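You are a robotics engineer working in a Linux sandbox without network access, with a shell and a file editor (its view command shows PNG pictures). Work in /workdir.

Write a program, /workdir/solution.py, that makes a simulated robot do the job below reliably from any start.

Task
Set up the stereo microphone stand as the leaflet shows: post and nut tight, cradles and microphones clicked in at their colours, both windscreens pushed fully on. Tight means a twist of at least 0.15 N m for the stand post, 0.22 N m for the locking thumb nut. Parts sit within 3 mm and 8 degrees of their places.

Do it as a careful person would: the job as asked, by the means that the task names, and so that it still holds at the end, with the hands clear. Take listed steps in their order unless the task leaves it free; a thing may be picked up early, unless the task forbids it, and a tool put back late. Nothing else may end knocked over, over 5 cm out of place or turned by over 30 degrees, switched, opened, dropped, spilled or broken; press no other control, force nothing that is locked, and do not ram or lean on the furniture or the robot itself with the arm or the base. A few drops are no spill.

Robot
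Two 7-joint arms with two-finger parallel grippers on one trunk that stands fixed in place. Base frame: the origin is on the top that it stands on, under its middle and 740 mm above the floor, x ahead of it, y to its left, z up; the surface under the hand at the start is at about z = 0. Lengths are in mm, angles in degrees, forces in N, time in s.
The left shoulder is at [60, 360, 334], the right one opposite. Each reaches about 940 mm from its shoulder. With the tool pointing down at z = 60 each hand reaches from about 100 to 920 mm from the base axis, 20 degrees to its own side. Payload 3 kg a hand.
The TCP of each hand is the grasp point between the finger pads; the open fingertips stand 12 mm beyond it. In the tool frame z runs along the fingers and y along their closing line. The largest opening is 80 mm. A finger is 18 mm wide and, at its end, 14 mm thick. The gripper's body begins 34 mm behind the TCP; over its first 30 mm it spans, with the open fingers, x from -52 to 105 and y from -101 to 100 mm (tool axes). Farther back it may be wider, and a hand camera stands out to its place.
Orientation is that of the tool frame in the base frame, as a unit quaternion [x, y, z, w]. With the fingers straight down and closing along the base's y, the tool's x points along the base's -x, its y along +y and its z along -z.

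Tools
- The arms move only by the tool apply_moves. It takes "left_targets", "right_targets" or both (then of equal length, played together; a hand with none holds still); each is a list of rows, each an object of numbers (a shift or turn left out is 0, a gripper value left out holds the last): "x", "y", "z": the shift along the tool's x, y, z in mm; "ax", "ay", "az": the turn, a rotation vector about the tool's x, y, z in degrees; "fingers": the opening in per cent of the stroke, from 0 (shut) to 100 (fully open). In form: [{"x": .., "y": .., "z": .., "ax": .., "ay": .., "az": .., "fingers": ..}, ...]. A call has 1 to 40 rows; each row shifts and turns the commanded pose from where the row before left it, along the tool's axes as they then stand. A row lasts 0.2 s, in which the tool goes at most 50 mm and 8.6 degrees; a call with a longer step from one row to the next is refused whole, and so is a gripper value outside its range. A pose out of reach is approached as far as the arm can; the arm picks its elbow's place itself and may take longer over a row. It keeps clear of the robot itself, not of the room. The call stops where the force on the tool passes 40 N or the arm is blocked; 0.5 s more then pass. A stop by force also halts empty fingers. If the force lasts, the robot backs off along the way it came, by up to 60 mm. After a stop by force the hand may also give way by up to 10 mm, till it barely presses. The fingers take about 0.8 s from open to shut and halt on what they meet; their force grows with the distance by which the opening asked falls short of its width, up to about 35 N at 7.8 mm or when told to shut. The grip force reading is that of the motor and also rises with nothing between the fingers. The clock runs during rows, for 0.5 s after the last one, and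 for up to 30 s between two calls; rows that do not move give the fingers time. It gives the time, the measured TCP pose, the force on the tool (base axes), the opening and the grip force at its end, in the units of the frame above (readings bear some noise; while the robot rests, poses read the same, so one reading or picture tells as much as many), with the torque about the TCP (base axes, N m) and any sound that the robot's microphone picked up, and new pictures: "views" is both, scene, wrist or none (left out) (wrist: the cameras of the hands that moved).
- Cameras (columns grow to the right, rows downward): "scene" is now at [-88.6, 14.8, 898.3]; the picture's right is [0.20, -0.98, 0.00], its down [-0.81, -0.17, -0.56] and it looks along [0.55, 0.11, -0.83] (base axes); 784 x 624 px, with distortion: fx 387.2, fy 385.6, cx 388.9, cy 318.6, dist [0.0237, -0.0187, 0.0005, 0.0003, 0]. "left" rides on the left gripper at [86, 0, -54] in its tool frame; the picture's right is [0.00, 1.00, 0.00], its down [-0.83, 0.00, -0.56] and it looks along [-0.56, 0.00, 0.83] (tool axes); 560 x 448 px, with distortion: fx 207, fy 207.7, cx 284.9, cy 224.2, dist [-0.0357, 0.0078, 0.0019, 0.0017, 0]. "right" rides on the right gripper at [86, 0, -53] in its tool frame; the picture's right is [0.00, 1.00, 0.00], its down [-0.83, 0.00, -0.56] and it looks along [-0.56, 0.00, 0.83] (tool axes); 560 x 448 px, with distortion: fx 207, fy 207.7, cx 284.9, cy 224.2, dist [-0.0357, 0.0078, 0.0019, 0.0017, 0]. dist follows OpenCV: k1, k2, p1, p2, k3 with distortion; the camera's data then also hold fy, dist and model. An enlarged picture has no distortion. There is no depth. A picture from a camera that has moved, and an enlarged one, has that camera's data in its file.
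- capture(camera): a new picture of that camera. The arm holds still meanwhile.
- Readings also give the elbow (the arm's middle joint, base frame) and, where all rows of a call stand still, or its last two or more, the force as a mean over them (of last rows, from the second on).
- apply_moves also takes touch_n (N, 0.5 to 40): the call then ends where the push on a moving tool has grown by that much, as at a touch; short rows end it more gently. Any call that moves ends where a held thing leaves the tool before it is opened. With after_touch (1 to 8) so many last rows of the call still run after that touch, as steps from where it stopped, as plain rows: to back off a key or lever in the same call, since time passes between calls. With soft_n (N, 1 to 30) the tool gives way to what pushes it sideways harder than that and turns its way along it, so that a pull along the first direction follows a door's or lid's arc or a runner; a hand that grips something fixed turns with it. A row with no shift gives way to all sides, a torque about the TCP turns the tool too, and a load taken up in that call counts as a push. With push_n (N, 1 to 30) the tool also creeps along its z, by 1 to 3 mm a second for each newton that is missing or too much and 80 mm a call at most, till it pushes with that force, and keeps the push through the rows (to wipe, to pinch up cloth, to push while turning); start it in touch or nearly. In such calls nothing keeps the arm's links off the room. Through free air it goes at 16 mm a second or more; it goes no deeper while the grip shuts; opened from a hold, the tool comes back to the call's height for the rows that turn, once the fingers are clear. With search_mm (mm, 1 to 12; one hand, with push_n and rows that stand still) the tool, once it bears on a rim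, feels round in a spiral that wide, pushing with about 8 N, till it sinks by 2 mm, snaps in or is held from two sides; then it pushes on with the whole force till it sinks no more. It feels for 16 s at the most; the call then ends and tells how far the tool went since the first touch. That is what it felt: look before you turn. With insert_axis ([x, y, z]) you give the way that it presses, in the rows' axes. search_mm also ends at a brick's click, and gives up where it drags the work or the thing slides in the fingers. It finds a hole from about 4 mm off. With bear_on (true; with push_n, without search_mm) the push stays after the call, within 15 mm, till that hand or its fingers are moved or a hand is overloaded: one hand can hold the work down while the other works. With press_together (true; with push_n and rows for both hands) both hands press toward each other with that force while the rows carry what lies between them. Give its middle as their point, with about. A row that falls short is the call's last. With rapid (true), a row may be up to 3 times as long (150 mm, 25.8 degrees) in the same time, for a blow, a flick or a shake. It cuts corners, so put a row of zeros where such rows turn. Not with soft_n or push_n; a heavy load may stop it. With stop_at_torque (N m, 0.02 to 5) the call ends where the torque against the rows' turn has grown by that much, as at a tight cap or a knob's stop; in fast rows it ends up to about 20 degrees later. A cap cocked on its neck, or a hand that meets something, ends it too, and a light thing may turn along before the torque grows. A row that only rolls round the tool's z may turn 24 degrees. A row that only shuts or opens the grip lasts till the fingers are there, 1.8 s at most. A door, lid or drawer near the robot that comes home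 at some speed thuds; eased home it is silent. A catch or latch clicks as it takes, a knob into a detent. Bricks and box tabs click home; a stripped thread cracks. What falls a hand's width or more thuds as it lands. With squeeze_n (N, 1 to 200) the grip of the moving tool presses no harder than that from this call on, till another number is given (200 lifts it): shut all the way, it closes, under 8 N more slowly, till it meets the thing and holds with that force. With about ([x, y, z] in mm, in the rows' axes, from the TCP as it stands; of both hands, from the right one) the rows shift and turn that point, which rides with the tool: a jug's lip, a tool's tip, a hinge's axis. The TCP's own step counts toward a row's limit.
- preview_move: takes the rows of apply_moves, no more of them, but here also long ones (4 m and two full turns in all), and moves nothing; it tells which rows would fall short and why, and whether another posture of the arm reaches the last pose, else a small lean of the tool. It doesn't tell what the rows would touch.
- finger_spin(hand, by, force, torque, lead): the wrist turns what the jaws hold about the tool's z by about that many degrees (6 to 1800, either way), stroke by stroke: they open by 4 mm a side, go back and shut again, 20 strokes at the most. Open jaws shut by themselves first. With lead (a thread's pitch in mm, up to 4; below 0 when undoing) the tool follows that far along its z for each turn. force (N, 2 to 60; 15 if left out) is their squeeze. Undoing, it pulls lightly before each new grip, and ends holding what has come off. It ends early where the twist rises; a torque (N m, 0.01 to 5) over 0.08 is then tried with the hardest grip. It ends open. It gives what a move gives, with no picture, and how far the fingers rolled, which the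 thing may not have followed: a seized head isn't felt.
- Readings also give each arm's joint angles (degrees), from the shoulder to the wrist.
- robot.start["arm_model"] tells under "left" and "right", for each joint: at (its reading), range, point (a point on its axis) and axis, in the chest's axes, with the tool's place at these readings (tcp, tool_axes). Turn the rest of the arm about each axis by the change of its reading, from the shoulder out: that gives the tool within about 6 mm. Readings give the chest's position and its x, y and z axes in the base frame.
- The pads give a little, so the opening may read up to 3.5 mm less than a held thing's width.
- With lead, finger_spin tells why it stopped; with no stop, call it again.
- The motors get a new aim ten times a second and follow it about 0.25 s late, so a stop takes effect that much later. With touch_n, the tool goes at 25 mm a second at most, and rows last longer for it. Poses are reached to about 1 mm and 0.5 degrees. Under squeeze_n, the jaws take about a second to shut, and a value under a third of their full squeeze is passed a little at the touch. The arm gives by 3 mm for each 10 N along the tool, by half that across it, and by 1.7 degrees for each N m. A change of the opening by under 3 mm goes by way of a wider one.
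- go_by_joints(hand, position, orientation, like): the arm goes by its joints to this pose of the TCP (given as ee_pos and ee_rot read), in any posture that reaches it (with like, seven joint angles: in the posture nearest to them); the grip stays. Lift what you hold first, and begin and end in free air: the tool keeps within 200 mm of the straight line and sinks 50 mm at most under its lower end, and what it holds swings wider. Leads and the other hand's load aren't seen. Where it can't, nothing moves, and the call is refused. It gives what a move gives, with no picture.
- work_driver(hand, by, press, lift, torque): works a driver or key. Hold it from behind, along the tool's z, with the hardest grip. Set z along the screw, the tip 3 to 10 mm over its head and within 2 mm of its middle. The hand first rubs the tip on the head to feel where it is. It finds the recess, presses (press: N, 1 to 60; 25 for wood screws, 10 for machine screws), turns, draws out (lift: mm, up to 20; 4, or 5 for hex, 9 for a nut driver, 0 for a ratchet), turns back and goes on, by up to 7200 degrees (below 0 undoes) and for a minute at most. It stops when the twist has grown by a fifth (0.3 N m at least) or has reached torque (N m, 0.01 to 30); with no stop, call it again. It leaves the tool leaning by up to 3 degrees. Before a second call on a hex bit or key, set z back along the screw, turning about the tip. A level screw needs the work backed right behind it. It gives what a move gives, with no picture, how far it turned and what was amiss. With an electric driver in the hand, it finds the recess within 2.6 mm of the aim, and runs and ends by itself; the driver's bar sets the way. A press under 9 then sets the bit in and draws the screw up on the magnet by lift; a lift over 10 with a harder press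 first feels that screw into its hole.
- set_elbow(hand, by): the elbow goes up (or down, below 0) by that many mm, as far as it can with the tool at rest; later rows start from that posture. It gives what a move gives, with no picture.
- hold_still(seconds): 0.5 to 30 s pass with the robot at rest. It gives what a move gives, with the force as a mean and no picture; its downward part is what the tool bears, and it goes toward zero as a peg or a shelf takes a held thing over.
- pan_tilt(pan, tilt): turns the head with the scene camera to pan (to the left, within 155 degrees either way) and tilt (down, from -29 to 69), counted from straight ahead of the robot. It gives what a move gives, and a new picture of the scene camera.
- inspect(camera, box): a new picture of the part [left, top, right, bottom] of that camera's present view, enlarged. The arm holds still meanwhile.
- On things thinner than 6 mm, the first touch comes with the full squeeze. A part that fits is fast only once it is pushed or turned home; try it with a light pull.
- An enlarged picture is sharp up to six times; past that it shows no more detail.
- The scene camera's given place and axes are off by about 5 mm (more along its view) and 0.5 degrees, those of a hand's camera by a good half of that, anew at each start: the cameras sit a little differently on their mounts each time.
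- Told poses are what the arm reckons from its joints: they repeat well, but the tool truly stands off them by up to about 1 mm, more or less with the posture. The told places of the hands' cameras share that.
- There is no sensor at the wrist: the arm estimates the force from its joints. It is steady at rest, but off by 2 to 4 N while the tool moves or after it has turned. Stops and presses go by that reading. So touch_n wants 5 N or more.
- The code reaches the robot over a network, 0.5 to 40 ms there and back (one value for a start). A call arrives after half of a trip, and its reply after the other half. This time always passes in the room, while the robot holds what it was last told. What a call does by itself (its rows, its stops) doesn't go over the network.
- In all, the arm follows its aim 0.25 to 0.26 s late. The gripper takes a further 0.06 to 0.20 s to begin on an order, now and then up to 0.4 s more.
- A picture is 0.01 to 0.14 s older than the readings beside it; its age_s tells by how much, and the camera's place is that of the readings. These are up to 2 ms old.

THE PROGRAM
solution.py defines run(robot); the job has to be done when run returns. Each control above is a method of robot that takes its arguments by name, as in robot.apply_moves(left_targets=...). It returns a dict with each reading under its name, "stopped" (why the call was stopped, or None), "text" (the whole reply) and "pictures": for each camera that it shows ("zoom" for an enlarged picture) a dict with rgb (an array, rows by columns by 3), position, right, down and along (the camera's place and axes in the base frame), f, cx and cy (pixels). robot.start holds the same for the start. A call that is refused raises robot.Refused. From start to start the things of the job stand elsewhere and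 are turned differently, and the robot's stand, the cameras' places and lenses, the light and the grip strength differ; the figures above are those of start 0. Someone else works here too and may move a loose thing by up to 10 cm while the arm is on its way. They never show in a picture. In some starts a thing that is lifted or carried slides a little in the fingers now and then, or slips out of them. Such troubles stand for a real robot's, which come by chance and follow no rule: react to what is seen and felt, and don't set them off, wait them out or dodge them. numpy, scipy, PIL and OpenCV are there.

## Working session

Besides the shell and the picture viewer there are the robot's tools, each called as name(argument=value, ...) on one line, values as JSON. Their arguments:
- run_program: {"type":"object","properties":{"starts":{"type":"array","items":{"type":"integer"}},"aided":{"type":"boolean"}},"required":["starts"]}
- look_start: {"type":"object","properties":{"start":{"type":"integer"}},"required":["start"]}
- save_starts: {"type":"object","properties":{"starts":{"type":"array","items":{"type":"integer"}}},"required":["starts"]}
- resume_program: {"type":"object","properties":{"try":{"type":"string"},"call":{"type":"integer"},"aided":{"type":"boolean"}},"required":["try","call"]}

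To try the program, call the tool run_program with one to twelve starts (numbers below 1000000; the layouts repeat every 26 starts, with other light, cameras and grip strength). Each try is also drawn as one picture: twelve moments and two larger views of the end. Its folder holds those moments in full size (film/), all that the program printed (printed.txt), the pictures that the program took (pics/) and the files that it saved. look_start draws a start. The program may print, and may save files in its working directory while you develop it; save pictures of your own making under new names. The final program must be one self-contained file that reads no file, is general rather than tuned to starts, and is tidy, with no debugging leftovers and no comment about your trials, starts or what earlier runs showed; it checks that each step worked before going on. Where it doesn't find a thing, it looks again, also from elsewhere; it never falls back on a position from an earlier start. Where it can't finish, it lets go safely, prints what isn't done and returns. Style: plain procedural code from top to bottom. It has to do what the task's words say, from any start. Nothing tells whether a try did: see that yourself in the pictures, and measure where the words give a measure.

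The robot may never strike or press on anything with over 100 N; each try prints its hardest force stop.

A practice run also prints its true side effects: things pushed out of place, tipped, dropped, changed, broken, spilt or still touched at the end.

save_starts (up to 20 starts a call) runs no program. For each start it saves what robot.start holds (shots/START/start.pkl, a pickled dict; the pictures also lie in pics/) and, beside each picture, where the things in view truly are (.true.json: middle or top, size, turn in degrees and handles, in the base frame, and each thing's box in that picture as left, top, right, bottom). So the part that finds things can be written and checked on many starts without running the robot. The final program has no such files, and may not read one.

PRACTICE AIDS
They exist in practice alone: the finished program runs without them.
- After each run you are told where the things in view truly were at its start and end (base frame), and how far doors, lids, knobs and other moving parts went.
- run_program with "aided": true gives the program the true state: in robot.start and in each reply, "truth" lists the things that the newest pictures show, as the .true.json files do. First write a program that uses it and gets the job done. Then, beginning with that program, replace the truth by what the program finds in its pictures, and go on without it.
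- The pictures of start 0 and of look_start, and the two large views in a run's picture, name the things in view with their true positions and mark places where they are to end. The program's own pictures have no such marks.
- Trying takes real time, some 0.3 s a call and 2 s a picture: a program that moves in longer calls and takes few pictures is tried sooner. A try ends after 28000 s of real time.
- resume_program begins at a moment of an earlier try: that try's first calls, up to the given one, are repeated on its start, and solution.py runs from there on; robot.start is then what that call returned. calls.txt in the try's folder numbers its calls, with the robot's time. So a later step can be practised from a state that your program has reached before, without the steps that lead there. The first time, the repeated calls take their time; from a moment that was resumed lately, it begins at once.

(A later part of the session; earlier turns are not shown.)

```bash
cd /workdir; cat src/60_planning.py src/65_survey.py
```

```text
# --------------------------------------------------- planning grips and ways

def seat_of(job, name):
    base, seat, _ = SEATS[name]
    return job.place[base] @ seat


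def ground(job, P):
    """The height of the table, the board, the caddy or the bar's rest under these points."""
    z = np.zeros(len(P))
    for T, half, top in ((job.board, (170, 405), 0), (job.place.get('caddy'), (132, 102), 5),
                         (job.bar_rest, (60, 29), 12)):
        if T is not None:
            z[(np.abs(carry(inv(T), P)[:, :2]) < half).all(1)] = BOARD_TOP + top
    return z


def obstacles(job, without=None):
    """Points on all things, and on the leaflet that leans back from the board's near edge."""
    leaflet = job.board @ frame((-182, 0, 0)) @ turn('y', -30)
    return np.vstack([carry(leaflet, lattice(0, spread(300, 12), np.arange(0, 310, 12)))]
                     + [outline(job, name) for name in job.place if name != without])


def gap(boxes, T, cloud):
    """The least distance, up to 30 mm, from boxes in the frame T to the points."""
    P = carry(inv(T), cloud)
    P = P[((P > boxes[:, 0].min(0) - 30) & (P < boxes[:, 1].max(0) + 30)).all(1), None]
    outside = np.maximum(np.maximum(boxes[:, 0] - P, P - boxes[:, 1]), 0)
    return norm(outside, axis=2).min(initial=30.0)


def strain(job, hand, T):
    """How awkward a tool frame is for the arm; infinite beyond its range."""
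    lean = angle(T[:3, 2], -UP)
    roll = wrist_angle(job, hand, T)
    arm = from_shoulder(job, hand, carry(T, (0, 0, -207)))
    ahead = T[:2, 2] @ unit(arm)
    if (lean > 62 or ahead > 0.52 or abs(roll + 45) > 148 - lean / 2
            or not 180 < norm(arm) < 795 - lean / 1.5):
        return np.inf
    return lean / 12 + 10 * max(0.0, ahead - 0.3) + abs(roll) / 200 + ((roll + 45) / 125) ** 6


def forearm_gap(job, hand, T):
    """The room between the stand and the forearm's thick end, which lies across the wrist."""
    wrist = carry(T, (0, 0, -207))
    end = frame(wrist) @ turn('z', heading(job, hand, wrist)) @ frame((-88, 0, 0))
    P = carry(inv(end), np.vstack([outline(job, name)[::9] for name in job.stand]))
    return norm(P - np.clip(P, (0, -80, 0), (0, 80, 0)), axis=1).min() - 55


def turns_about(job, hand, T):
    """Whether the hand is already at T, but facing the other way."""
    move = untwist(inv(job.aim[hand]) @ T)
    return norm(move[:3]) < 70 and norm(move[3:]) > 150


def holds(name, T, grip):
    """The tool frames that hold a part at T by this grip."""
    return [T @ turn('z', a) @ grip for a in range(0, 360, SHAPES[name]['period'] or 15)]


def easiest(job, hand, frames, openings, cloud):
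    """The cost of the best of these tool frames, and that frame, raised clear of the ground."""
    options = [(strain(job, hand, T), T) for T in frames if T[2, 2] < -0.4]
    fingers = np.vstack([finger_boxes(opening) for opening in openings])
    corners = np.vstack([lattice(*box.T) for box in np.vstack([fingers, HAND_BOXES + 3 * UP])])
    best = (np.inf, None)
    for cost, T in sorted(options, key=lambda option: option[0]):
        if cost >= best[0]:
            break
        P = carry(T, corners)
        lift = max(0.0, (ground(job, P) + 1.2 - P[:, 2]).max())
        T = raised(T, lift)
        room = np.array([gap(fingers, T, cloud), gap(HAND_BOXES, T, cloud)])
        if lift < 6 and room.min() > 0.3:
            cost += lift + ((10, 30) / np.minimum(room, (10, 30))).sum() - 3
            cost += max(0.0, 15 - forearm_gap(job, hand, T)) / 2 + 40 * turns_about(job, hand, T)
            cost += 5 ** sum(norm(untwist(inv(F) @ T)) < 10 for F in job.bad_grips)
            best = min(best, (cost, T), key=lambda option: option[0])
    return best


def seating(job, hand, name, grip, across, cloud):
    """The cost and the tool frame of putting a part on its seat by this grip, from above."""
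    frames = holds(name, raised(seat_of(job, name), 2), grip)
    frames = [T for T in frames if angle(T[:3, 2], -UP) < 24]
    return easiest(job, hand, frames, (across, across + 10), cloud)


def ways_to_lay(shape, grip):
    """The leans of the tool that set a part down steadily, each with a cost, the best first."""
    tilts = np.array([angle(up, UP) for up in shape['ups']])
    ways = []
    for lean in range(-40, 51, 5):
        misses = np.abs(tilts - angle((grip @ turn('y', -lean))[:3, 2], -UP))
        wrong = abs(tilts[misses.argmin()] - tilts[0])
        ways.append((wrong / 3 + misses.min() / 3 + (misses.min() / 12) ** 4, lean))
    return sorted(ways)


def plan_grip(job, hand, name):
    """The cost, tool frame, opening and width of the best grip on a loose part.

    Best is one that seats the part, next one that sets it down the right way up."""
    shape, cloud = SHAPES[name], obstacles(job, name)
    best = (np.inf, None, None, None)
    for base, across, grip in sorted(shape['grips'], key=lambda grip: grip[0]):
        if base >= best[0] or gap(HAND_BOXES, grip, shape['cloud']) < 2:
            continue
        base += min(seating(job, hand, name, grip, across, cloud)[0] / 3,
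                    30 + ways_to_lay(shape, grip)[0][0])
        frames = holds(name, job.place[name], grip)
        for slack, extra in ((20, 0.0), (14, 0.5), (9, 1.5), (5, 4.0)):
            if base + extra < best[0]:
                cost, T = easiest(job, hand, frames, (across, across + slack), cloud)
                if base + extra + cost < best[0]:
                    best = (base + extra + cost, T, across + slack, across)
    return best


def bulk(job, hand):
    """Boxes around the hand and what it holds."""
    boxes = [HAND_BOXES, [((-11, -68, -37), (11, 68, 12))]]
    if hand in job.held:
        name, grip = job.held[hand]
        P = carry(inv(grip), SHAPES[name]['cloud'])
        boxes.append([(P.min(0), P.max(0))])
    return np.vstack(boxes)


def headroom(job, hand, frames, room=15):
    """How far these tool frames have to be raised to be clear of everything."""
    boxes, cloud = bulk(job, hand), obstacles(job)
    for lift in range(0, 300, 15):
        if all(gap(boxes, raised(T, lift), cloud) > room for T in frames):
            return lift
    raise Setback(f'the {hand} hand has no clear way')


def travel(job, hand, T, opening=None, rest=0):
    """Go to T: up as far as needed, across and down."""
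    swivel = swivel_to(job, hand, T)
    A, B = job.aim[hand], T
    if headroom(job, hand, way(A, B, 25, swivel)):
        level = max(A[2, 3], B[2, 3])
        A, B = raised(A, level - A[2, 3]), raised(B, level - B[2, 3])
        lift = headroom(job, hand, way(A, B, 25, swivel))
        A, B = raised(A, lift), raised(B, lift)
    if A[2, 3] > job.aim[hand][2, 3] + 1:
        glide(job, hand, A)
    if B[2, 3] > T[2, 3] + 1:
        glide(job, hand, B, swivel=swivel, opening=opening)
        glide(job, hand, T, pace=35, rest=rest)
    else:
        glide(job, hand, T, swivel=swivel, opening=opening, rest=rest)


def aside(job, hand):
    """The hand's resting place, out of the head camera's view of the board."""
    point = (450, 440 * SIDE[hand], 330)
    return downward(point, heading(job, hand, point))


def park(job, hand):
    """Take the hand aside, with its elbow upright."""
    T = aside(job, hand)
    away = norm(untwist(inv(T) @ job.aim[hand])) > 10
    aloft = hand not in job.held and job.aim[hand][2, 3] > 280
    if away and not aloft:
        travel(job, hand, T)
    if away and aloft or abs(job.readings[hand + '_joint angles'][2]) > 12:
        swing_arm(job, hand, T, [-10, -25, 0, 145, 0, 60, 0])


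def overlook(job, hand, point):
    """Bring the hand's camera above a point."""
    T = downward(point + 160 * UP, heading(job, hand, point)) @ frame((-25, 0, 0))
    T = T @ frame((max(0.0, norm(from_shoulder(job, hand, T[:3, 3])) - 720), 0, 0))
    travel(job, hand, raised(T, headroom(job, hand, [T], 20)), opening=STROKE, rest=2)


# ----------------------------------------------------- looking over the bench

def nearest_hand(job, point):
    return min(SIDE, key=lambda hand: norm(from_shoulder(job, hand, point)))


def taken(job, name, T):
    """Whether another part is known to be where this one seems to be."""
    core = middle(SHAPES[name], T)
    P = core + 0.6 * (carry(T, SHAPES[name]['cloud'][::7]) - core)
    for other, where in job.place.items():
        if other != name and other != 'caddy':
            Q = carry(inv(where), P)
            within = [(Q @ s[:, :3].T + s[:, 3] < 0).all(1) for s in SHAPES[other]['solids']]
            if np.any(within, axis=0).mean() > 0.35:
                return True
    return False


def searches(job, views, name, reach):
    """Lists of finds: within reach of where a part was, then all over the bench, each way up."""
    shape = SHAPES[name]
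    if name in job.place:
        view = max(views, key=lambda view: share_in_view(view, shape, job.place[name]))
        yield [find_near(view, shape, job.place[name], reach)]
    spots = carry(job.board, lattice(np.arange(-195, 160, 3), spread(560, 3), 0))
    for other in set(job.place) - set(job.stand) - {name, 'caddy'}:
        spots = spots[norm((spots - middle(SHAPES[other], job.place[other]))[:, :2], axis=1) > 16]
    on_rest = name == 'bar' and job.bar_rest is None
    spots[:, 2] = BOARD_TOP + 12 if on_rest else ground(job, spots)
    for up in shape['ups']:
        yield [find for view in views for find in find_anywhere(view, shape, up, spots)]


def look_for(job, views, name, reach=8):
    """The frame of a loose part, or None. Places where it was missed before count for less."""
    best = (-np.inf, None)
    for finds in searches(job, views, name, reach):
        for sure, T in finds:
            doubt = sum(0.25 for p in job.misses[name] if norm(p - middle(SHAPES[name], T)) < 10)
            if sure > SURE and sure - doubt > best[0] + 0.02 and not taken(job, name, T):
                best = (sure - doubt, T)
        if best[0] > 0.82:
            break
    return best[1]


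def head_views(job):
    thirds = [lattice((-190, 190), (y - 190, y + 190), (0, 40)) for y in (280, 0, -280)]
    return [zoom(job, 'scene', carry(job.board, third), 0) for third in thirds]


def hand_views(job):
    """Pictures of the whole board and its surroundings from the hands' cameras."""
    views = []
    for hand in SIDE:
        for x, y in ((0, 440), (-60, 260), (80, 260), (80, 80), (-60, 80)):
            point = carry(job.board, (x, y * SIDE[hand], 0))
            overlook(job, hand, point + 90 * UP)
            views.append(zoom(job, hand, point + circle(190, 0, 12), 0))
        park(job, hand)
    return views


def move_stand(job, move):
    for name in job.stand:
        job.place[name] = move @ job.place[name]


def unseat(job, name):
    """Count a part as loose again."""
    job.stand.remove(name)
    job.done.discard(name)


def follow_stand(job):
    """Notice if the stand has been moved or turned, and move what is known of it along."""
    foot = job.place['foot']
    view = zoom(job, 'scene', carry(foot, circles(12, (190, 0), (190, 130))), 0)
    shifts = lattice(spread(110, 3), spread(110, 3), 0)
    near = norm(shifts, axis=1) < 7
    scores = np.sqrt(colour_scores(view, SHAPES['foot'], foot, shifts)) * sum(
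        edge_scores(view, SHAPES[name], job.place[name], shifts, 3) for name in job.stand[:2])
    if scores.max() > 1.2 * scores[near].max():
        move_stand(job, frame(shifts[scores.argmax()]))
    if 'bar' in job.stand:
        view, shape, bar = dict(view, screens=[]), SHAPES['bar'], job.place['bar']
        score, T = match(view, shape, spun(shape, bar, bar[:3, 3], 90), shifts[near], 3)
        if score > 1.3 * match(view, shape, [bar], shifts[near], 3)[0]:
            move_stand(job, frame(bar[:3, 3], T[:3, :3]) @ inv(bar))


def survey(job, wanted):
    """Bring the places of all things up to date, and make sure of the wanted one."""
    for hand in SIDE:
        park(job, hand)
    if job.stand:
        follow_stand(job)
    views = head_views(job)
    for name in job.stand[1:]:
        captive = name in job.done and SEATS[name][0] in ('foot', 'post')
        T = look_for(job, views, name) if job.misses[name] and not captive else None
        if T is not None and norm((T - job.place[name])[:3, 3]) > 50:
            unseat(job, name)
            job.place[name] = T
    for name in (name for name in SHAPES if name not in job.stand and name != 'caddy'):
        if name in job.place and 0.5 > max(share_unscreened(view, SHAPES[name], job.place[name])
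                                           for view in views):
            continue
        T = look_for(job, views, name)
        if name == wanted and (T is None or len(job.misses[name]) > 1):
            T = look_for(job, hand_views(job), name)
        job.place.pop(name, None)
        if T is not None:
            job.place[name] = T
    if job.bar_rest is None:
        job.bar_rest = job.place.get('bar')
    if wanted not in job.place:
        raise Setback(f'the {wanted} is not to be seen')


def find_caddy(job):
    view = zoom(job, 'scene', carry(job.board, lattice((-165, 165), (-400, 400), 0)), 0)
    T = find_slab(view, 'wood', raised(job.board, 5), (156, 385), (130, 100), spread(90, 4))
    view = zoom(job, 'scene', carry(T, SHAPES['caddy']['points']), 20)
    finds = [find_near(view, SHAPES['caddy'], raised(T, -5) @ turn('z', a), 12) for a in (0, 180)]
    job.place['caddy'] = max(finds, key=lambda find: find[0])[1]


def find_bench(job):
    """Find the board and the caddy, and learn how each camera shows the board's green."""
    for hand in SIDE:
        T = aside(job, hand)
        glide(job, hand, T, swivel=swivel_to(job, hand, T), opening=STROKE)
    job.lens['scene'] = told_view(call(job, 'pan_tilt', pan=0, tilt=56)['pictures']['scene'])
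    within_reach = lattice(np.arange(350, 700, 10), spread(400, 10), BOARD_TOP)
    job.tone = {camera: board_tone(lens, within_reach) for camera, lens in job.lens.items()}
    view = dict(job.lens['scene'], C=job.lens['scene']['C'] @ job.fix['scene'])
    view['board tone'] = job.tone['scene']
    job.board = find_slab(view, 'green', frame((550, 0, BOARD_TOP)), (400, 700), (165, 400),
                          spread(12, 1.5))
    find_caddy(job)


def calibrate(job, hand):
    """Learn how a hand's camera sits, from the fingers and from four sides of the foot's stud."""
    foot, fingers = SHAPES['foot'], fingers_shape(STROKE)
    overlook(job, hand, middle(foot, job.place['foot']))
    T = tool(job, hand)
    tips = [zoom(job, hand, carry(T, lattice((-10, 10), (side * 36, side * 64), (-18, 10))), 0)
            for side in (-1, 1)]
    tips = [dict(view, screens=[]) for view in tips]
    shifts = lattice(spread(7, 0.7), spread(7, 0.7), spread(15, 1.4))
    scores = sum(edge_scores(v, fingers, T, -shifts @ v['C'][:3, :3].T, 0.8, 60) for v in tips)
    rough = frame(shifts[scores.argmax()])
    x, _ = adjust(lambda x: [(v, fingers, T, v['C'] @ rough @ twist(x)) for v in tips],
                  (3, 3, 3, 0.3, 0.3, 0.3), (1, 0.7, 0.5, 0.3, 0.2))
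    job.fix[hand] = job.fix[hand] @ rough @ twist(x)
    tips = [dict(view, C=view['C'] @ rough @ twist(x)) for view in tips]

    views = [zoom(job, hand, outline(job, 'foot'), 35)]
    sure, F = find_near(views[0], foot, job.place['foot'], 36)
    if sure < 0.4:
        raise Setback('the foot is not where it was')
    F = job.place['foot'] = frame(np.r_[F[:2, 3], BOARD_TOP])
    stud = carry(F, 33 * UP)
    for roll, pitch, ahead in ((70, 20, (0, 0, 90)), (-30, -12, (20, 25, 110)),
                               (-130, 15, (0, 0, 90))):
        yaw = heading(job, hand, stud) + SIDE[hand] * roll
        X = downward(stud, yaw) @ turn('y', pitch) @ inv(frame(ahead))
        travel(job, hand, raised(X, headroom(job, hand, [X], 20)), rest=2)
        views.append(zoom(job, hand, stud + circles(12, (14, -10), (6, 10)), 9))
    x, met = adjust(lambda x: [(v, fingers, T, v['C'] @ twist(x[:6])) for v in tips]
                    + [(v, foot, frame(x[6:]) @ F, v['C'] @ twist(x[:6])) for v in views],
                    (1, 1, 1, 0.3, 0.3, 0.3, 3, 3, 3), (2, 1.5, 1, 0.7, 0.5, 0.5))
    if met[:2].max() < 0.5 or np.median(met[2:]) < 0.5:
        raise Setback(f'the {hand} camera could not be calibrated')
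    job.fix[hand] = job.fix[hand] @ twist(x[:6])
    return F[:3, 3] + x[6:]


def get_ready(job):
    """Find the bench, and make the three cameras agree on where the foot stands.

    The foot's frame is turned so that both hands will have room at the microphones."""
    find_bench(job)
    survey(job, 'foot')
    seen = {'scene': job.place['foot'][:3, 3]}
    for hand in SIDE:
        seen[hand] = calibrate(job, hand)
        park(job, hand)
    if norm(seen['left'] - seen['right']) > 6:
        raise Setback('the foot was moved')
    foot = np.r_[(seen['left'] + seen['right'])[:2] / 2, BOARD_TOP]
    for hand in SIDE:
        job.offset[hand] = job.offset[hand] + foot - seen[hand]
        job.aim[hand] = frame(foot - seen[hand]) @ job.aim[hand]
    C = job.lens['scene']['C'] @ job.fix['scene']
    job.fix['scene'] = job.fix['scene'] @ swing(*carry(inv(C), [seen['scene'], foot]))
    yaw = np.clip((norm(from_shoulder(job, 'left', foot)) - 720) / 8, -30, 0)
    job.place, job.stand, job.bar_rest = {'foot': frame(foot) @ turn('z', yaw)}, ['foot'], None
    find_bench(job)
```

```bash
cd /workdir; cat src/70_handling.py
```

```text
# ------------------------------------------------------------ handling parts

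def rested(job, name, T):
    """T upright where it nearly is so, and on the ground where it nearly is there."""
    pivot = frame(middle(SHAPES[name], T))
    if angle(T[:3, 2], UP) < 3.5:
        T = pivot @ swing(T[:3, 2], UP) @ inv(pivot) @ T
    drop = ground(job, pivot[None, :3, 3])[0] - carry(T, SHAPES[name]['cloud'])[:, 2].min()
    return raised(T, drop) if -2.5 < drop < 3.5 else T


def look_down_on(job, hand, name):
    """Measure a loose part and its neighbours from above."""
    overlook(job, hand, middle(SHAPES[name], job.place[name]))
    view = zoom(job, hand, outline(job, name), 55)
    T = look_for(job, [view], name, 18)
    if T is None:
        job.misses[name].append(middle(SHAPES[name], job.place.pop(name)))
        raise Setback(f'the {name} is not where it was')
    job.place[name] = T
    for other in set(job.place) - set(job.stand) - {name}:
        if share_in_view(view, SHAPES[other], job.place[other]) > 0.3:
            T, met = refit([view], SHAPES[other], job.place[other], (4, 4, 0.2, 0, 0, 1),
                           (6, 5, 4, 3, 2, 1))
            if met > 0.4:
                job.place[other] = T
    return view


def close_on(job, hand, T, across):
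    """Come in along the fingers to T, and shut them on something of this width."""
    try:
        glide(job, hand, T @ frame((0, 0, -4)), pace=5, touch_n=12)
        settle(job, hand, T)
        opening = width(job, hand)
        set_fingers(job, hand, 0)
        if not -3.5 < width(job, hand) - across < 1.5:
            set_fingers(job, hand, opening)
            raise Setback('the fingers did not close on the part alone')
    except Setback:
        job.bad_grips.append(T)
        glide(job, hand, T @ frame((0, 0, -50)), pace=20)
        raise


def pick_up(job, hand, name):
    """Take a loose part by the best grip that there is room for."""
    shape = SHAPES[name]
    views = [look_down_on(job, hand, name)]
    job.place[name] = rested(job, name, job.place[name])
    for looked_twice in (False, True):
        _, T, opening, across = plan_grip(job, hand, name)
        if T is None:
            raise Setback(f'the {hand} hand has no room to take the {name}')
        hover = T @ frame((0, 0, -55))
        if norm(untwist(inv(job.aim[hand]) @ hover)) > 12:
            travel(job, hand, hover, opening=opening, rest=2)
        else:
            glide(job, hand, hover, opening=opening)
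        if not looked_twice:
            views.append(zoom(job, hand, outline(job, name), 10))
            sure, found = polish(views, shape, job.place[name])
            if max(sure, polish(views[1:], shape, found)[0]) < 0.4:
                raise Setback(f'the {name} has moved')
            job.place[name] = rested(job, name, found)
    close_on(job, hand, T, across)
    job.held[hand] = (name, inv(job.place.pop(name)) @ tool(job, hand))
    job.misses[name].clear()
    glide(job, hand, raised(T, 65), pace=20)


def find_close_up(views, shape, T, axes, reach, give):
    """Find a part near T in close pictures; reach and give are shifts and turns in `axes`."""
    local = inv(axes) @ T
    turns = lattice(*[spread(r, 3) for r in reach[3:]])
    shifts = lattice(*[spread(r, 1) for r in reach[:3]]) @ axes[:3, :3].T
    frames = [axes @ twist(np.r_[0, 0, 0, t]) @ local for t in turns]
    scores = np.array([sum(edge_scores(v, shape, F, shifts, 1) for v in views) for F in frames])
    far = frame(shifts[scores.max(0).argmax()]) @ frames[scores.max(1).argmax()]
    near, met = refit(views, shape, T, give, (1.5, 1, 0.7, 0.5, 0.4), axes)
    far, far_met = refit(views, shape, far, give, (1.5, 1, 0.7, 0.5, 0.4), axes)
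    return (far, far_met) if far_met > met + 0.08 else (near, met)


def look_in_hand(job, hand):
    """Measure how the held part sits between the fingers."""
    name, grip = job.held[hand]
    shape, T = SHAPES[name], tool(job, hand)
    P = carry(inv(grip), shape['cloud'])
    P = P[(P[:, 2] > -16) & (np.abs(P[:, 0]) < 65)]
    view = zoom(job, hand, carry(T, P), 9, colours=False)
    found, met = find_close_up([view], shape, T @ inv(grip), T, (9, 0, 9, 0, 21, 0),
                               (2, 1, 2, 0.3, 3, 1))
    if met < 0.35:
        raise Setback(f'the {name} is not seen in the fingers')
    job.held[hand] = (name, inv(found) @ T)


def close_views(job, hand, points, T):
    """Two pictures of these points, with the tool to either side of T."""
    stations = [T @ frame((0, y, 0)) for y in (-28, 28)]
    lift = headroom(job, hand, stations)
    travel(job, hand, raised(stations[0], lift), rest=2)
    views = [zoom(job, hand, points, 8, colours=False)]
    glide(job, hand, raised(stations[1], lift), pace=25, rest=2)
    return views + [zoom(job, hand, points, 8, colours=False)]


def locate(job, views, name, about):
    """The frame of a part of the stand, as close pictures around a point show it."""
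    give = np.array(FREEDOM[name.split()[-1]])
    T, met = find_close_up(views, SHAPES[name], job.place[name], frame(about), 3 * give, give)
    if met < 0.3:
        job.misses[name].append(about)
        raise Setback(f'the {name} is not seen in its place')
    job.misses[name].clear()
    return T


def measure(job, hand, name, about, station):
    """Measure a part of the stand around a point; if it has moved, all of the stand has."""
    P = outline(job, name)
    P = P[norm(P - about, axis=1) < (45 if name in ('bar', 'foot', 'post') else 110)]
    T = locate(job, close_views(job, hand, P[P[:, 2] > BOARD_TOP + 22], station), name, about)
    move = untwist(frame(-about) @ T @ inv(job.place[name]) @ frame(about)) * (1, 1, 0, 0, 0, 1)
    if norm(move) > 2:
        move_stand(job, frame(about) @ twist(move) @ frame(-about))
    job.place[name] = T


def line_up(job, hand, name):
    """Measure the held part and its seat; gives the tool frame that seats the part."""
    base, _, slide = SEATS[name]
    goal, grip = seat_of(job, name), job.held[hand][1]
    T = seating(job, hand, name, grip, width(job, hand), obstacles(job))[1]
    if T is None:
        raise Setback(f'the {name} cannot be put on as it is held')
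    spin = inv(raised(goal, 2)) @ T @ inv(grip)
    above = raised(T, slide + 22)
    if 'windscreen' in name:
        above = frame(-25 * goal[:3, 2]) @ above
    measure(job, hand, base, carry(goal, slide * UP) if name in THREADS else goal[:3, 3], above)
    look_in_hand(job, hand)
    T = seat_of(job, name) @ spin @ job.held[hand][1]
    if gap(np.vstack([finger_boxes(width(job, hand)), HAND_BOXES]), raised(T, 1),
           obstacles(job)) == 0:
        raise Setback(f'the {name} has slid too far in the fingers')
    return T


def feed(job, hand, T, start, end, lag=2.0):
    """Lower the tool in short steps between two heights over T, till something holds it up.

    Gives the height that it got to."""
    for height in np.linspace(start, end, int((start - end) / 3) + 2)[1:]:
        play(job, hand, way(job.aim[hand], raised(T, height), 1.6), rest=1)
        reached = tool(job, hand)[2, 3] - T[2, 3]
        if reached - height > lag:
            break
    return reached


def slide_on(job, hand, name, stop, push):
    """Slide the held part down till it is `stop` mm short of its seat, and lean on it a little."""
    slide = SEATS[name][2]
    for nudges in (((0, 0), (0.8, 0), (-0.8, 0)), ((0, 0), (0, 0.8), (0, -0.8))):
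        seat = line_up(job, hand, name)
        glide(job, hand, raised(seat, slide + 12), pace=20)
        for nudge in nudges:
            T = frame(carry(turn('z', yaw_of(seat)), nudge + (0,))) @ seat
            settle(job, hand, raised(T, slide + 2))
            if feed(job, hand, T, slide + 2, stop - push) < stop + 1.8:
                join_stand(job, hand, name)
                return
            play(job, hand, way(job.aim[hand], raised(T, slide + 5), 4))
        glide(job, hand, raised(seat, slide + 22), pace=20)
    raise Setback(f'the {name} does not go on')


def let_go(job, hand):
    """Open the fingers a little and draw them out."""
    set_fingers(job, hand, width(job, hand) + 12)
    back_away(job, hand)


def leave(job, hand):
    """Note that the held part now rests where it is."""
    name, grip = job.held.pop(hand)
    job.place[name] = tool(job, hand) @ inv(grip)


def join_stand(job, hand, name):
    leave(job, hand)
    job.place[name] = frame(job.place[name][:3, 3], seat_of(job, name)[:3, :3])
    job.stand.append(name)


def take_hold(job, hand, name, T, across):
    """Measure a part of the stand afresh, and shut the fingers on it at about T."""
    grip = inv(job.place[name]) @ T
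    set_fingers(job, hand, across + 20)
    measure(job, hand, name, T[:3, 3], raised(T, 50))
    T = job.place[name] @ grip
    glide(job, hand, raised(T, 45))
    close_on(job, hand, T, across)


def take_off(job, hand, name, T, across):
    """Lift a part off the stand again, gripping it at about T."""
    take_hold(job, hand, name, T, across)
    unseat(job, name)
    T = tool(job, hand)
    job.held[hand] = (name, inv(job.place.pop(name)) @ T)
    play(job, hand, way(job.aim[hand], raised(T, 14), 1.0))
    glide(job, hand, raised(T, 35), pace=15)


def back_away(job, hand):
    glide(job, hand, job.aim[hand] @ frame((0, 0, -48)), pace=15)


def lean_on(job, hand, T, force):
    """Lower the fingers from just above T till they push down with this force or a clip takes."""
    settle(job, hand, raised(T, 3.5))
    idle, clips = feel(job, hand, raised(T, 2.5))[2], job.clips
    for height in np.arange(1.0, -10.0, -0.8):
        if feel(job, hand, raised(T, height))[2] - idle > force or job.clips > clips:
            return
    raise Setback('the fingers met nothing to press on')


def free_spot(job, hand):
    """The roomiest spot of the board that is handy for this arm."""
    spots = carry(job.board, lattice(spread(100, 20), spread(330, 20), 0))
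    slabs = carry(job.board, lattice(spread(160, 10), spread(400, 10), 0))
    cloud = np.vstack([obstacles(job)[::5], slabs[ground(job, slabs) > BOARD_TOP]])
    room = norm(spots[:, None, :2] - cloud[:, :2], axis=2).min(1)
    reach = np.array([norm(from_shoulder(job, hand, spot)) for spot in spots])
    clear = np.array([forearm_gap(job, hand, downward(spot, 0)) > 40 for spot in spots])
    return spots[(np.minimum(room, 100) - np.abs(reach - 520) / 10 + 30 * clear).argmax()]


def put_aside(job, hand):
    """Set what the hand holds down on a free spot of the board, the handiest way that it can."""
    name, grip = job.held[hand]
    shape, spot, cloud = SHAPES[name], free_spot(job, hand), obstacles(job)
    seat, yaw = seat_of(job, name), heading(job, hand, spot)
    handy = seat[:3, 2] + 0.5 * turn('z', yaw)[:3, 0]
    options = [(np.inf, downward(spot + 14 * UP, yaw))]
    for (cost, lean), roll in product(ways_to_lay(shape, grip)[:6], range(0, 360, 30)):
        R = downward((0, 0, 0), yaw + roll) @ turn('y', lean) @ inv(grip)
        low = np.r_[middle(shape, R)[:2], carry(R, shape['cloud'])[:, 2].min()]
        cost += (angle(R[:3, 2], handy) + (name == 'bar') * angle(R[:3, 0], seat[:3, 0])) / 6
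        more, T = easiest(job, hand, [frame(spot - low) @ R @ grip], [width(job, hand) + 12], cloud)
        options.append((cost + more, T))
    T = min(options, key=lambda option: option[0])[1]
    travel(job, hand, raised(T, 20))
    feed(job, hand, T, 20, -1)
    leave(job, hand)
    let_go(job, hand)


def fetch(job, hand, name):
    """Pick a part up, ready to be seated; one that lies badly is first set down a better way."""
    for _ in range(4):
        pick_up(job, hand, name)
        grip = job.held[hand][1]
        if seating(job, hand, name, grip, width(job, hand), obstacles(job))[1] is not None:
            return
        look_in_hand(job, hand)
        put_aside(job, hand)
    raise Setback(f'the {name} cannot be taken the right way round')
```

```bash
cd /workdir; cat src/80_steps.py; cat dev/exp_drop.py
```

```text
# ------------------------------------------------------- the leaflet's steps

def above(job, hand, name):
    """A tool frame from which the hand's camera has a close view of a part of the stand."""
    P = outline(job, name)
    point = np.r_[middle(SHAPES[name], job.place[name])[:2], P[:, 2].max() + 40]
    near = norm(job.aim[hand][:3, 3] - point) < 120
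    return downward(point, yaw_of(job.aim[hand]) if near else heading(job, hand, point))


def misfit(job, hand, name):
    """Look how many mm a part of the stand sits off its place; a tilt counts as well."""
    base = SEATS[name][0]
    station = above(job, hand, name)
    if name.endswith(('microphone', 'windscreen')):
        views = close_views(job, hand, np.vstack([outline(job, name), outline(job, base)]), station)
        for part in (base, name):
            job.place[part] = locate(job, views, part, middle(SHAPES[part], job.place[part]))
    else:
        measure(job, hand, name, station[:3, 3] - 55 * UP, station)
    off = inv(seat_of(job, name)) @ job.place[name]
    return max(norm(off[:3, 3]), angle(off[:3, 2], UP) / 2)


def confirm(job, hand, name):
    off = misfit(job, hand, name)
    if off > IN_PLACE:
        if name not in THREADS and 'windscreen' not in name:
            unseat(job, name)
        raise Setback(f'the {name} sits {off:.1f} mm off its place')


def spin(job, hand, by, torque):
    """Turn what is between the fingers clockwise; tells whether it held this torque."""
    reply = call(job, 'finger_spin', hand=hand, by=by, force=20, torque=torque, lead=PITCH)
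    job.aim[hand] = tool(job, hand)
    return 'rose to the torque' in reply['text']


def tighten(job, hand, tight):
    """Run a thread down, then give it a firm last twist."""
    for _ in range(3):
        if spin(job, hand, 900, 1.1 * tight):
            if spin(job, hand, 25, 1.35 * tight) or spin(job, hand, 25, 1.1 * tight):
                return True
    return False


def screw_on(job, hand, name):
    tight, length = THREADS[name]
    _, across, in_line = SHAPES[name]['grips'][0]
    if hand in job.held:
        slide_on(job, hand, name, length, 1.5)
    point, T = (job.place[name] @ in_line)[:3, 3], tool(job, hand)
    if norm((T[:3, 3] - point) * (1, 1, 0.5)) > 2 or angle(T[:3, 2], -UP) > 2.5:
        let_go(job, hand)
        take_hold(job, hand, name, downward(point, heading(job, hand, point)), across)
    job.place[name] = seat_of(job, name)
    firm = tighten(job, hand, tight)
    back_away(job, hand)
    confirm(job, hand, name)
    if not firm:
        raise Setback(f'the {name} does not get tight')


def lay_on(job, hand, name):
    if hand in job.held:
        slide_on(job, hand, name, 0, 0.8)
        let_go(job, hand)
    confirm(job, hand, name)


def new_clips(job):
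    """How many more clips are shut than the finished parts account for."""
    return job.clips - sum(name.endswith(('cradle', 'microphone')) for name in job.done)


def press_home(job, hand, name):
    """Press on top of a cradle or a microphone with the fingertips."""
    T = raised(above(job, hand, name), -28)
    glide(job, hand, raised(T, 20), pace=20, opening=12 * ('cradle' in name), rest=2)
    lean_on(job, hand, T, 8.5)
    play(job, hand, way(job.aim[hand], raised(T, 5), 3))
    glide(job, hand, raised(T, 25), pace=15, opening=STROKE)


def click_cradle(job, hand, name):
    if hand in job.held:
        slide_on(job, hand, name, 0, 2.5)
        let_go(job, hand)
    confirm(job, hand, name)
    if new_clips(job) < 1:
        press_home(job, hand, name)
    if new_clips(job) < 1:
        unseat(job, name)
        raise Setback(f'the {name} does not click in')


def turn_round(job, hand, name):
    """Draw a cradle off its peg and click it on again the other way round."""
    ways = [(job.place[name] @ turn('z', a) @ grip, across) for a in (0, 180)
            for _, across, grip in SHAPES[name]['grips'] if angle(grip[:3, 2], -UP) < 1]
    T, across = min(ways, key=lambda way: strain(job, hand, way[0]) - way[1]
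                    + strain(job, hand, way[0] @ turn('z', 180)))
    take_off(job, hand, name, T, across)
    T = job.aim[hand] @ turn('z', 180)
    glide(job, hand, T, swivel=swivel_to(job, hand, T))
    click_cradle(job, hand, name)
    job.done.add(name)


def click_microphone(job, hand, name):
    """A cradle's clip takes the microphone one way round only, though its ends look alike."""
    for _ in range(3):
        if hand in job.held:
            slide_on(job, hand, name, 0.5, 0)
            let_go(job, hand)
        if new_clips(job) < 1:
            confirm(job, hand, name)
            press_home(job, hand, name)
        if new_clips(job) > 0 and misfit(job, hand, name) < IN_PLACE:
            return
        P = job.place[name]
        ways = [downward(carry(P, -30 * UP) + 3 * UP, bearing(P[:3, 2]) + a) for a in (0, 180)]
        take_off(job, hand, name, min(ways, key=lambda T: strain(job, hand, T)), 20)
        park(job, hand)
        turn_round(job, OTHER[hand], SEATS[name][0])
        park(job, OTHER[hand])
    raise Setback(f'the {name} does not click in')


def mend_clips(job):
    """Press the clips home again after one was heard to let go."""
    survey(job, 'foot')
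    hand = nearest_hand(job, job.place['foot'][:3, 3])
    for name in ('red microphone', 'white microphone'):
        name = name if name in job.stand else SEATS[name][0]
        if name in job.stand and new_clips(job) < 0:
            confirm(job, hand, name)
            press_home(job, hand, name)
    job.clips -= min(0, new_clips(job))


def hold_down(job, hand, name):
    """Keep a microphone in its clip with the shut fingertips, slanting in over its tail."""
    T = job.place[name]
    T = (downward(carry(T, (0, 0, -3)) + 10 * UP, bearing(T[:3, 2])) @ turn('y', -50)
         @ frame((-9, 0, -12)))
    waiting = raised(T @ frame((0, 0, -90)), 30)
    set_fingers(job, hand, 0)
    swing_arm(job, hand, waiting, [10, 0, 10, 130, 80, 60, -140])
    job.retreat[hand] = [raised(T, 12), waiting]
    glide(job, hand, raised(T, 12), pace=25)
    lean_on(job, hand, T, 7)


def withdraw(job, hand):
    """Take a hand out of close quarters by the way that was noted for it."""
    for T in job.retreat.pop(hand, []):
        glide(job, hand, frame(T[:3, 3], job.aim[hand][:3, :3]), pace=12)


def ease_along(job, hand, T, axis, stops, most, give_way):
    """Step toward T along the axis, through these distances from it, with `most` N at most.

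    Gives the distance that is left."""
    settle(job, hand, frame((stops[0] + 2.5) * axis) @ T)
    idle = np.mean([feel(job, hand, frame((stops[0] + d) * axis) @ T) for d in (1.5, 1, 0.5)], 0)
    for stop in stops:
        force = feel(job, hand, frame(stop * axis) @ T) - idle
        sideways = force - (force @ axis) * axis
        if force @ axis > most:
            break
        if give_way and stop < stops[0] - 2 and norm(sideways) > 1.5:
            T = frame(0.3 * unit(sideways)) @ T
    return axis @ (tool(job, hand) - T)[:3, 3]


def slip_over(job, hand, name):
    """Ease the held windscreen onto the microphone's head, far enough for it to stay there."""
    microphone, _, slide = SEATS[name]
    T = line_up(job, hand, name)
    seat, axis = T @ inv(job.held[hand][1]), job.place[microphone][:3, 2]
    glide(job, hand, frame((slide + 12) * axis + 50 * UP) @ T, pace=25)
    glide(job, hand, frame((slide + 12) * axis) @ T, pace=20)
    job.retreat[hand] = [job.aim[hand]]
    hold_down(job, OTHER[hand], microphone)
    stops = slide - np.r_[np.arange(-1, 3, 0.5), np.arange(3, 21, 1.5)]
    for up, side in ((0, 0), (1, 0), (-1, 0), (0, 1), (0, -1), (2, 0), (-2, 0)):
        look_in_hand(job, hand)
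        T = frame(0.9 * (up * UP + side * np.cross(UP, axis))) @ seat @ job.held[hand][1]
        if ease_along(job, hand, T, axis, stops, 3, True) < slide - 12:
            join_stand(job, hand, name)
            set_fingers(job, hand, width(job, hand) + 12)
            return
        play(job, hand, way(job.aim[hand], frame((slide + 5) * axis) @ T, 2))
    raise Setback(f'the {name} does not go on')


def push_home(job, hand, name):
    """Push a windscreen on till it bottoms, with the side of the fingertips."""
    microphone, helper = SEATS[name][0], OTHER[hand]
    seat = seat_of(job, name)
    axis = seat[:3, 2]
    T = (downward(carry(seat, 48 * UP) - 3 * UP, bearing(-axis)) @ turn('y', -6)
         @ frame((9, 0, -12)))
    behind = frame(30 * axis) @ T
    if helper not in job.retreat:
        travel(job, hand, raised(behind, 60))
        hold_down(job, helper, microphone)
    glide(job, hand, behind, pace=15)
    job.retreat[hand] = [behind, raised(behind, 60)]
    set_fingers(job, hand, 0)
    left = 21
    for most in (4.5, 5.5, 6.5, 7.5):
        stops = np.r_[np.arange(left + 2, 2, -2.5), np.arange(1.5, -3, -0.7)]
        left = ease_along(job, hand, T, axis, stops, most, False)
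        if left < 0.3:
            break
    job.place[name] = frame(max(left, 0) * axis) @ seat
    withdraw(job, hand)
    withdraw(job, helper)
    park(job, helper)
    set_fingers(job, hand, STROKE)


def push_windscreen(job, hand, name):
    microphone = SEATS[name][0]
    if hand in job.held:
        slip_over(job, hand, name)
    else:
        measure(job, hand, microphone, job.place[microphone][:3, 3], above(job, hand, name))
    push_home(job, hand, name)
    confirm(job, hand, name)


def try_threads(job):
    """Twist the nut once more, which tries the post as well, after all the pushing on the bar."""
    hand = nearest_hand(job, job.place['nut'][:3, 3])
    _, across, in_line = SHAPES['nut']['grips'][0]
    survey(job, 'nut')
    T = downward((job.place['nut'] @ in_line)[:3, 3] + 2 * UP, bearing(job.place['bar'][:, 0]) + 12)
    take_hold(job, hand, 'nut', T, across)
    firm = spin(job, hand, 25, 1.1 * THREADS['nut'][0])
    back_away(job, hand)
    if not firm:
        raise Setback('the nut did not hold its twist')


STEPS = [(screw_on, ['post']), (lay_on, ['ring']), (lay_on, ['bar']), (screw_on, ['nut']),
         (click_cradle, ['red cradle', 'white cradle']),
         (click_microphone, ['red microphone', 'white microphone']),
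         (push_windscreen, ['first windscreen', 'second windscreen'])]


def fit_part(job, fitting, name):
    survey(job, name)
    hand = 'right' if 'windscreen' in name else nearest_hand(job, job.place[name][:3, 3])
    if name not in job.stand:
        fetch(job, hand, name)
    fitting(job, hand, name)
    job.done.add(name)
    print(f'The {name} is on.')


def clear_hands(job):
    """Leave both hands empty, open and aside."""
    for hand in ('right', 'left'):
        withdraw(job, hand)
    for hand in sorted(SIDE, key=lambda hand: hand in job.held):
        if hand in job.held:
            put_aside(job, hand)
        park(job, hand)
        set_fingers(job, hand, STROKE)


def attempt(job, action, *arguments):
    """Do something; after a setback, say so and make the hands free. Tells whether it worked."""
    try:
        action(job, *arguments)
        return True
    except Setback as setback:
        print(f'Setback: {setback}.')
    for _ in range(3):
        try:
            clear_hands(job)
            break
        except Setback as setback:
            print(f'Setback: {setback}.')
    return False


def assemble(job):
    """Go through the steps in order, and stop at one that cannot be done; gives what is left."""
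    tries = dict.fromkeys([*SEATS, 'clips', 'threads'], 0)
    ready = any(attempt(job, get_ready) for _ in range(4))
    while ready and max(tries.values()) < 7:
        steps = [step for step in STEPS if not job.done.issuperset(step[1])]
        if new_clips(job) < 0:
            tries['clips'] += 1
            attempt(job, mend_clips)
        elif steps:
            fitting, names = steps[0]
            name = min((name for name in names if name not in job.done), key=tries.get)
            tries[name] += not attempt(job, fit_part, fitting, name)
        elif attempt(job, try_threads) and new_clips(job) >= 0:
            return []
        else:
            tries['threads'] += 2
    return [name for name in SEATS if name not in job.done] or ['last check of threads and clips']


def new_job(robot):
    """All that is known of the robot and of the things."""
    lenses = {camera: told_view(picture) for camera, picture in robot.start['pictures'].items()}
    job = SimpleNamespace(
        robot=robot, readings=dict(robot.start), clips=0, lens=lenses, tone={},
        fix={camera: np.eye(4) for camera in lenses},
        offset={camera: np.zeros(3) for camera in lenses},
        board=None, bar_rest=None, place={}, stand=[], done=set(), held={}, retreat={},
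        bad_grips=[], misses={name: [] for name in SHAPES})
    job.aim = {hand: tool(job, hand) for hand in SIDE}
    job.mount = {hand: inv(job.aim[hand]) @ lenses[hand]['C'] for hand in SIDE}
    return job


def run(robot):
    job = new_job(robot)
    left = assemble(job)
    attempt(job, clear_hands)
    print('Not done: ' + ', '.join(left) + '.' if left else 'The stand is set up.')
# ======== EXPERIMENT: drop parts on purpose
_fetch = fetch
_dropped = set()
def fetch(job, hand, name):
    rng = _D.setdefault('rng', np.random.default_rng(int(job.robot.start['pictures']['scene']['rgb'].sum()) % 100000))
    chance = _OPT['drop'][name.split()[-1]]
    if name not in _dropped:
        _dropped.add(name)
        if rng.random() < chance:
            pick_up(job, hand, name)
            pitch = rng.uniform(0, {'bar': 8, 'microphone': 15, 'post': 15}.get(name.split()[-1], 45))
            T = raised(job.aim[hand], 8) @ frame((rng.uniform(-12, 12), rng.uniform(-12, 12), 0)) @ turn('y', pitch) @ turn('x', rng.uniform(-12, 12))
            glide(job, hand, T)
            _log('  DROP', name, round(pitch))
            del job.held[hand]
            set_fingers(job, hand, width(job, hand) + 6)
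            raise Setback(f'(dropped the {name})')
    _fetch(job, hand, name)
```

```bash
cd /workdir; cat dev/hooks.py; for s in 80 82; do echo "#### $s"; cat runs/030_start$s/printed.txt | head -60; done
```

```text
# ======== DEV HOOKS
import time as _time, pickle as _pickle, json as _json, os as _os, traceback as _tb
np.set_printoptions(suppress=True, linewidth=200, precision=2)
_D = dict(n=0, clock=0.0, truth={}, pic=0, t0=_time.time(), job=None)
_OPT = _json.load(open('/workdir/dev/opt.json'))
def _log(*a):
    with open('log.txt', 'a') as f: print(f"[{_D['n']} {_D['clock']:.0f}s]", *a, file=f)
def _p(T):
    if T is None: return 'None'
    return f"{T[:3,3].round(1)} z{T[:3,2].round(2)} xb{bearing(T[:3,0]):.1f}"
def _name(shape):
    return next((n for n, s in SHAPES.items() if s is shape), '?')
def _draw(tag, views, shape, T, T0=None):
    ims = []
    for v in views:
        im = v['rgb'][:, :, ::-1].copy()
        for X, col in ((T0, (0, 0, 255)), (T, (0, 255, 0))):
            if X is not None:
                P, _ = edges_seen(v, shape, X, v['C'])
                for q in project(v, carry(X, P)):
                    cv2.circle(im, tuple(np.round(q * 16).astype(int).tolist()), 16, col, -1, cv2.LINE_AA, 4)
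        ims.append(im)
    H = max(i.shape[0] for i in ims)
    cv2.imwrite(f"fit_{_D['n']:04d}_{tag.replace(' ', '_')}.jpg", np.hstack([np.pad(i, ((0, H - i.shape[0]), (0, 0), (0, 0))) for i in ims]), [1, 90])
def _wrap(name, after=None, before=None):
    f = globals()[name]
    def g(*a, **k):
        s = before(*a, **k) if before else None
        t = _time.process_time()
        r = f(*a, **k)
        _D['dt'] = _time.process_time() - t; _D['s'] = s
        try:
            if after: after(r, *a, **k)
        except Exception as e: _log('HOOK', name, repr(e))
        return r
    globals()[name] = g
def _a_call(r, job, control, **k):
    assert _time.time() - _D['t0'] < _OPT.get('limit', 5000), 'dev time limit'
    _D['n'] += 1; _D['clock'] = r.get('clock', _D['clock'])
    if r.get('pictures'): _D.setdefault('seen', []).append(r.get('truth') or [])
    extra = [l for l in r['text'].split('\n') if l and not l.startswith(('clock', 'left_', 'right_', 'chest', 'head pan', 'left joints', 'right joints', 'stops so far'))]
    if extra and control not in ('inspect', 'capture', 'pan_tilt'): _log('  !', control, extra)
    with open('trace.txt', 'a') as f:
        for h in SIDE:
            if h + '_targets' in k or k.get('hand') == h:
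                R = job.readings
                print(_D['n'], f"{_D['clock']:.1f}", control[:6], h[0], np.array(R[h + '_ee_pos']), f"yaw {yaw_of(tool(job, h)):.1f} lean {angle(tool(job, h)[:3, 2], -UP):.1f}", 'F', np.array(R[h + '_contact_force']), 'w', R[h + '_gripper_width'], R[h + '_grasp_force'], 'j', np.array(R[h + '_joint angles']).round(), 'e', np.array(R[h + '_elbow']).round(), file=f)
_wrap('call', _a_call)
def _a_near(r, view, shape, T, reach):
    if norm(view['C'][:3, 3] - T[:3, 3]) < 600 or r[0] < 0.65:
        _log('  near', _name(shape), f'{r[0]:.2f}', _p(r[1]), 'moved', (middle(shape, r[1]) - middle(shape, T)).round(1))
        _draw('near ' + _name(shape), [view], shape, r[1])
_wrap('find_near', _a_near)
_wrap('find_anywhere', lambda r, view, shape, up, spots: _D.setdefault('any', []).extend(round(float(s), 2) for s, T in r))
def _a_afresh(r, job, views, name, *a):
    if 'any' in _D: _log('  afresh', name, _p(r), sorted(_D.pop('any', []))[::-1][:5], f"{_D['dt']:.1f}s")
_wrap('look_for', _a_afresh)
def _a_close(r, views, shape, T, axes, reach, give):
    _log('  close', _name(shape), len(views), f'{r[1]:.2f}', _p(r[0]), 'd', untwist(inv(axes) @ r[0] @ inv(T) @ axes).round(1), f"{_D['dt']:.1f}s")
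    _draw('close ' + _name(shape), views, shape, r[0])
    if _OPT.get('dump'): _pickle.dump(([{k: x for k, x in v.items() if isinstance(k, str) and k != 'screens'} | dict(screens=[(_name(s) if _name(s) != '?' else s, b) for s, b in v['screens']]) for v in views], _name(shape), T, axes, reach, give), open(f"close_{_D['n']:04d}.pkl", 'wb'))
_wrap('find_close_up', _a_close)
_wrap('find_bench', lambda r, job: _log('bench', _p(job.board), 'caddy', _p(job.place['caddy']), job.tone))
_wrap('calibrate', lambda r, job, hand: _log('calibrate', hand, r, untwist(job.fix[hand])))
_wrap('get_ready', lambda r, job: _log('ready', job.offset, untwist(job.fix['scene'])))
_wrap('plan_grip', lambda r, job, hand, name: _log('  plan', name, hand, f'{r[0]:.1f}', _p(r[1]), r[2:], f"{_D['dt']:.1f}s"))
_wrap('close_on', lambda r, job, hand, T, across: _log('  closed', width(job, hand), untwist(inv(T) @ tool(job, hand)), job.readings[hand + '_contact_force']))
_wrap('feed', lambda r, job, hand, T, start, end, **k: _log('  feed', start, end, f'-> {r:.1f}', _p(T), job.readings[hand + '_contact_force']))
_wrap('lean_on', lambda r, job, hand, T, force: _log('  lean', force, (tool(job, hand) - T)[:3, 3], job.readings[hand + '_contact_force']))
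_wrap('ease_along', lambda r, job, hand, T, axis, *a: _log('  eased', f'{r:.1f}', (tool(job, hand) - T)[:3, 3] - r * axis, job.readings[hand + '_contact_force']))
_wrap('misfit', lambda r, job, hand, name: _log('  CONFIRM', name, (inv(seat_of(job, name)) @ job.place[name])[:3, 3]))
_wrap('move_stand', lambda r, job, move: _log('  move_stand', _p(job.place['foot'])))
def _yaws(job, camera='scene'):
    if 'truth' in job.robot.start:
        seen = list({(t['name'], str(t.get('centre'))): t for l in _D['seen'][-3:] for t in l}.values())
        old = _D.setdefault('old', []); new = [t for t in seen if 'yaw' in t and 'tilt' in t and not any(o['name'] == t['name'] and norm(np.subtract(o['centre'], t['centre'])) < 1.8 and abs(wrap(o['yaw'] - t['yaw'])) < 2.5 for o in old[-60:])]
        _log('  TRUE', ' '.join(f"{t['name'].split()[-1][:4]}{np.array(t['centre']).astype(int).tolist()}/{t['yaw']:.0f}/{t['tilt']}".replace(' ', '') for t in new)); old += new
_wrap('head_views', lambda r, job: _yaws(job))
_wrap('follow_stand', lambda r, job: _log('  STAND MOVED', _p(job.place['foot'])) if norm(_D['s'] - job.place['foot']) > 0 else 0, lambda job: job.place['foot'])
def _b_fit(job, fitting, name):
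    _log('=====', name, f"real {_time.time() - _D['t0']:.0f}")
    _pickle.dump({k: v for k, v in vars(job).items() if k != 'robot'} | dict(arm_model=job.robot.start['arm_model'], lens={c: {k: x for k, x in v.items() if isinstance(k, str)} for c, v in job.lens.items()}), open(f"job_{_D['n']:04d}.pkl", 'wb'))
_wrap('fit_part', before=_b_fit)
_print = print
def print(*a, **k):
    if 'file' not in k: _log('>>>', *a)
    _print(*a, **k)
_run = run
def run(robot):
    if robot.start['clock'] > 0:
        state = _pickle.load(open(_OPT['resume'], 'rb'))
        _D['n'] = int(_OPT['resume'][-8:-4])
        robot.start['arm_model'] = state.pop('arm_model')
        if 'done' not in state: state.update(done=set(state['stand'][1:]), misses={name: [] for name in SHAPES})
        globals()['new_job'] = lambda robot: SimpleNamespace(robot=robot, **state)
        globals()['get_ready'] = lambda job: None
    try:
        _run(robot)
    except Exception:
        _log(_tb.format_exc()); _print('CRASH', _tb.format_exc()[-120:])
    _print('calls', _D['n'], 'clock', _D['clock'], 'real', round(_time.time() - _D['t0']), 'cpu', round(_time.process_time()))
def _true(job, *names):
    r = call(job, 'capture', camera='scene')
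    _log('TRUE', [(t['name'], t['centre'], t['yaw'], t['tilt']) for t in r.get('truth', []) if any(n in t['name'] for n in names)])
#### 80
Setback: (dropped the post).
Setback: the post cannot be taken the right way round.
The post is on.
Setback: the ring has moved.
The ring is on.
The bar is on.
Setback: (dropped the nut).
Setback: the nut does not get tight.
Setback: the nut does not get tight.
Setback: the nut does not get tight.
Setback: the nut does not get tight.
Setback: the left hand has met something.
Setback: the left hand has met something.
Not done: nut, red cradle, white cradle, red microphone, white microphone, first windscreen, second windscreen.
calls 518 clock 1611.7 real 4350 cpu 269
#### 82
The post is on.
The ring is on.
Setback: (dropped the bar).
The bar is on.
Setback: (dropped the nut).
Setback: the nut does not get tight.
Setback: the nut does not get tight.
Setback: the nut does not get tight.
Setback: the nut does not get tight.
Setback: the nut does not get tight.
Setback: the nut does not get tight.
Not done: nut, red cradle, white cradle, red microphone, white microphone, first windscreen, second windscreen.
calls 386 clock 1962.8 real 5553 cpu 663
```

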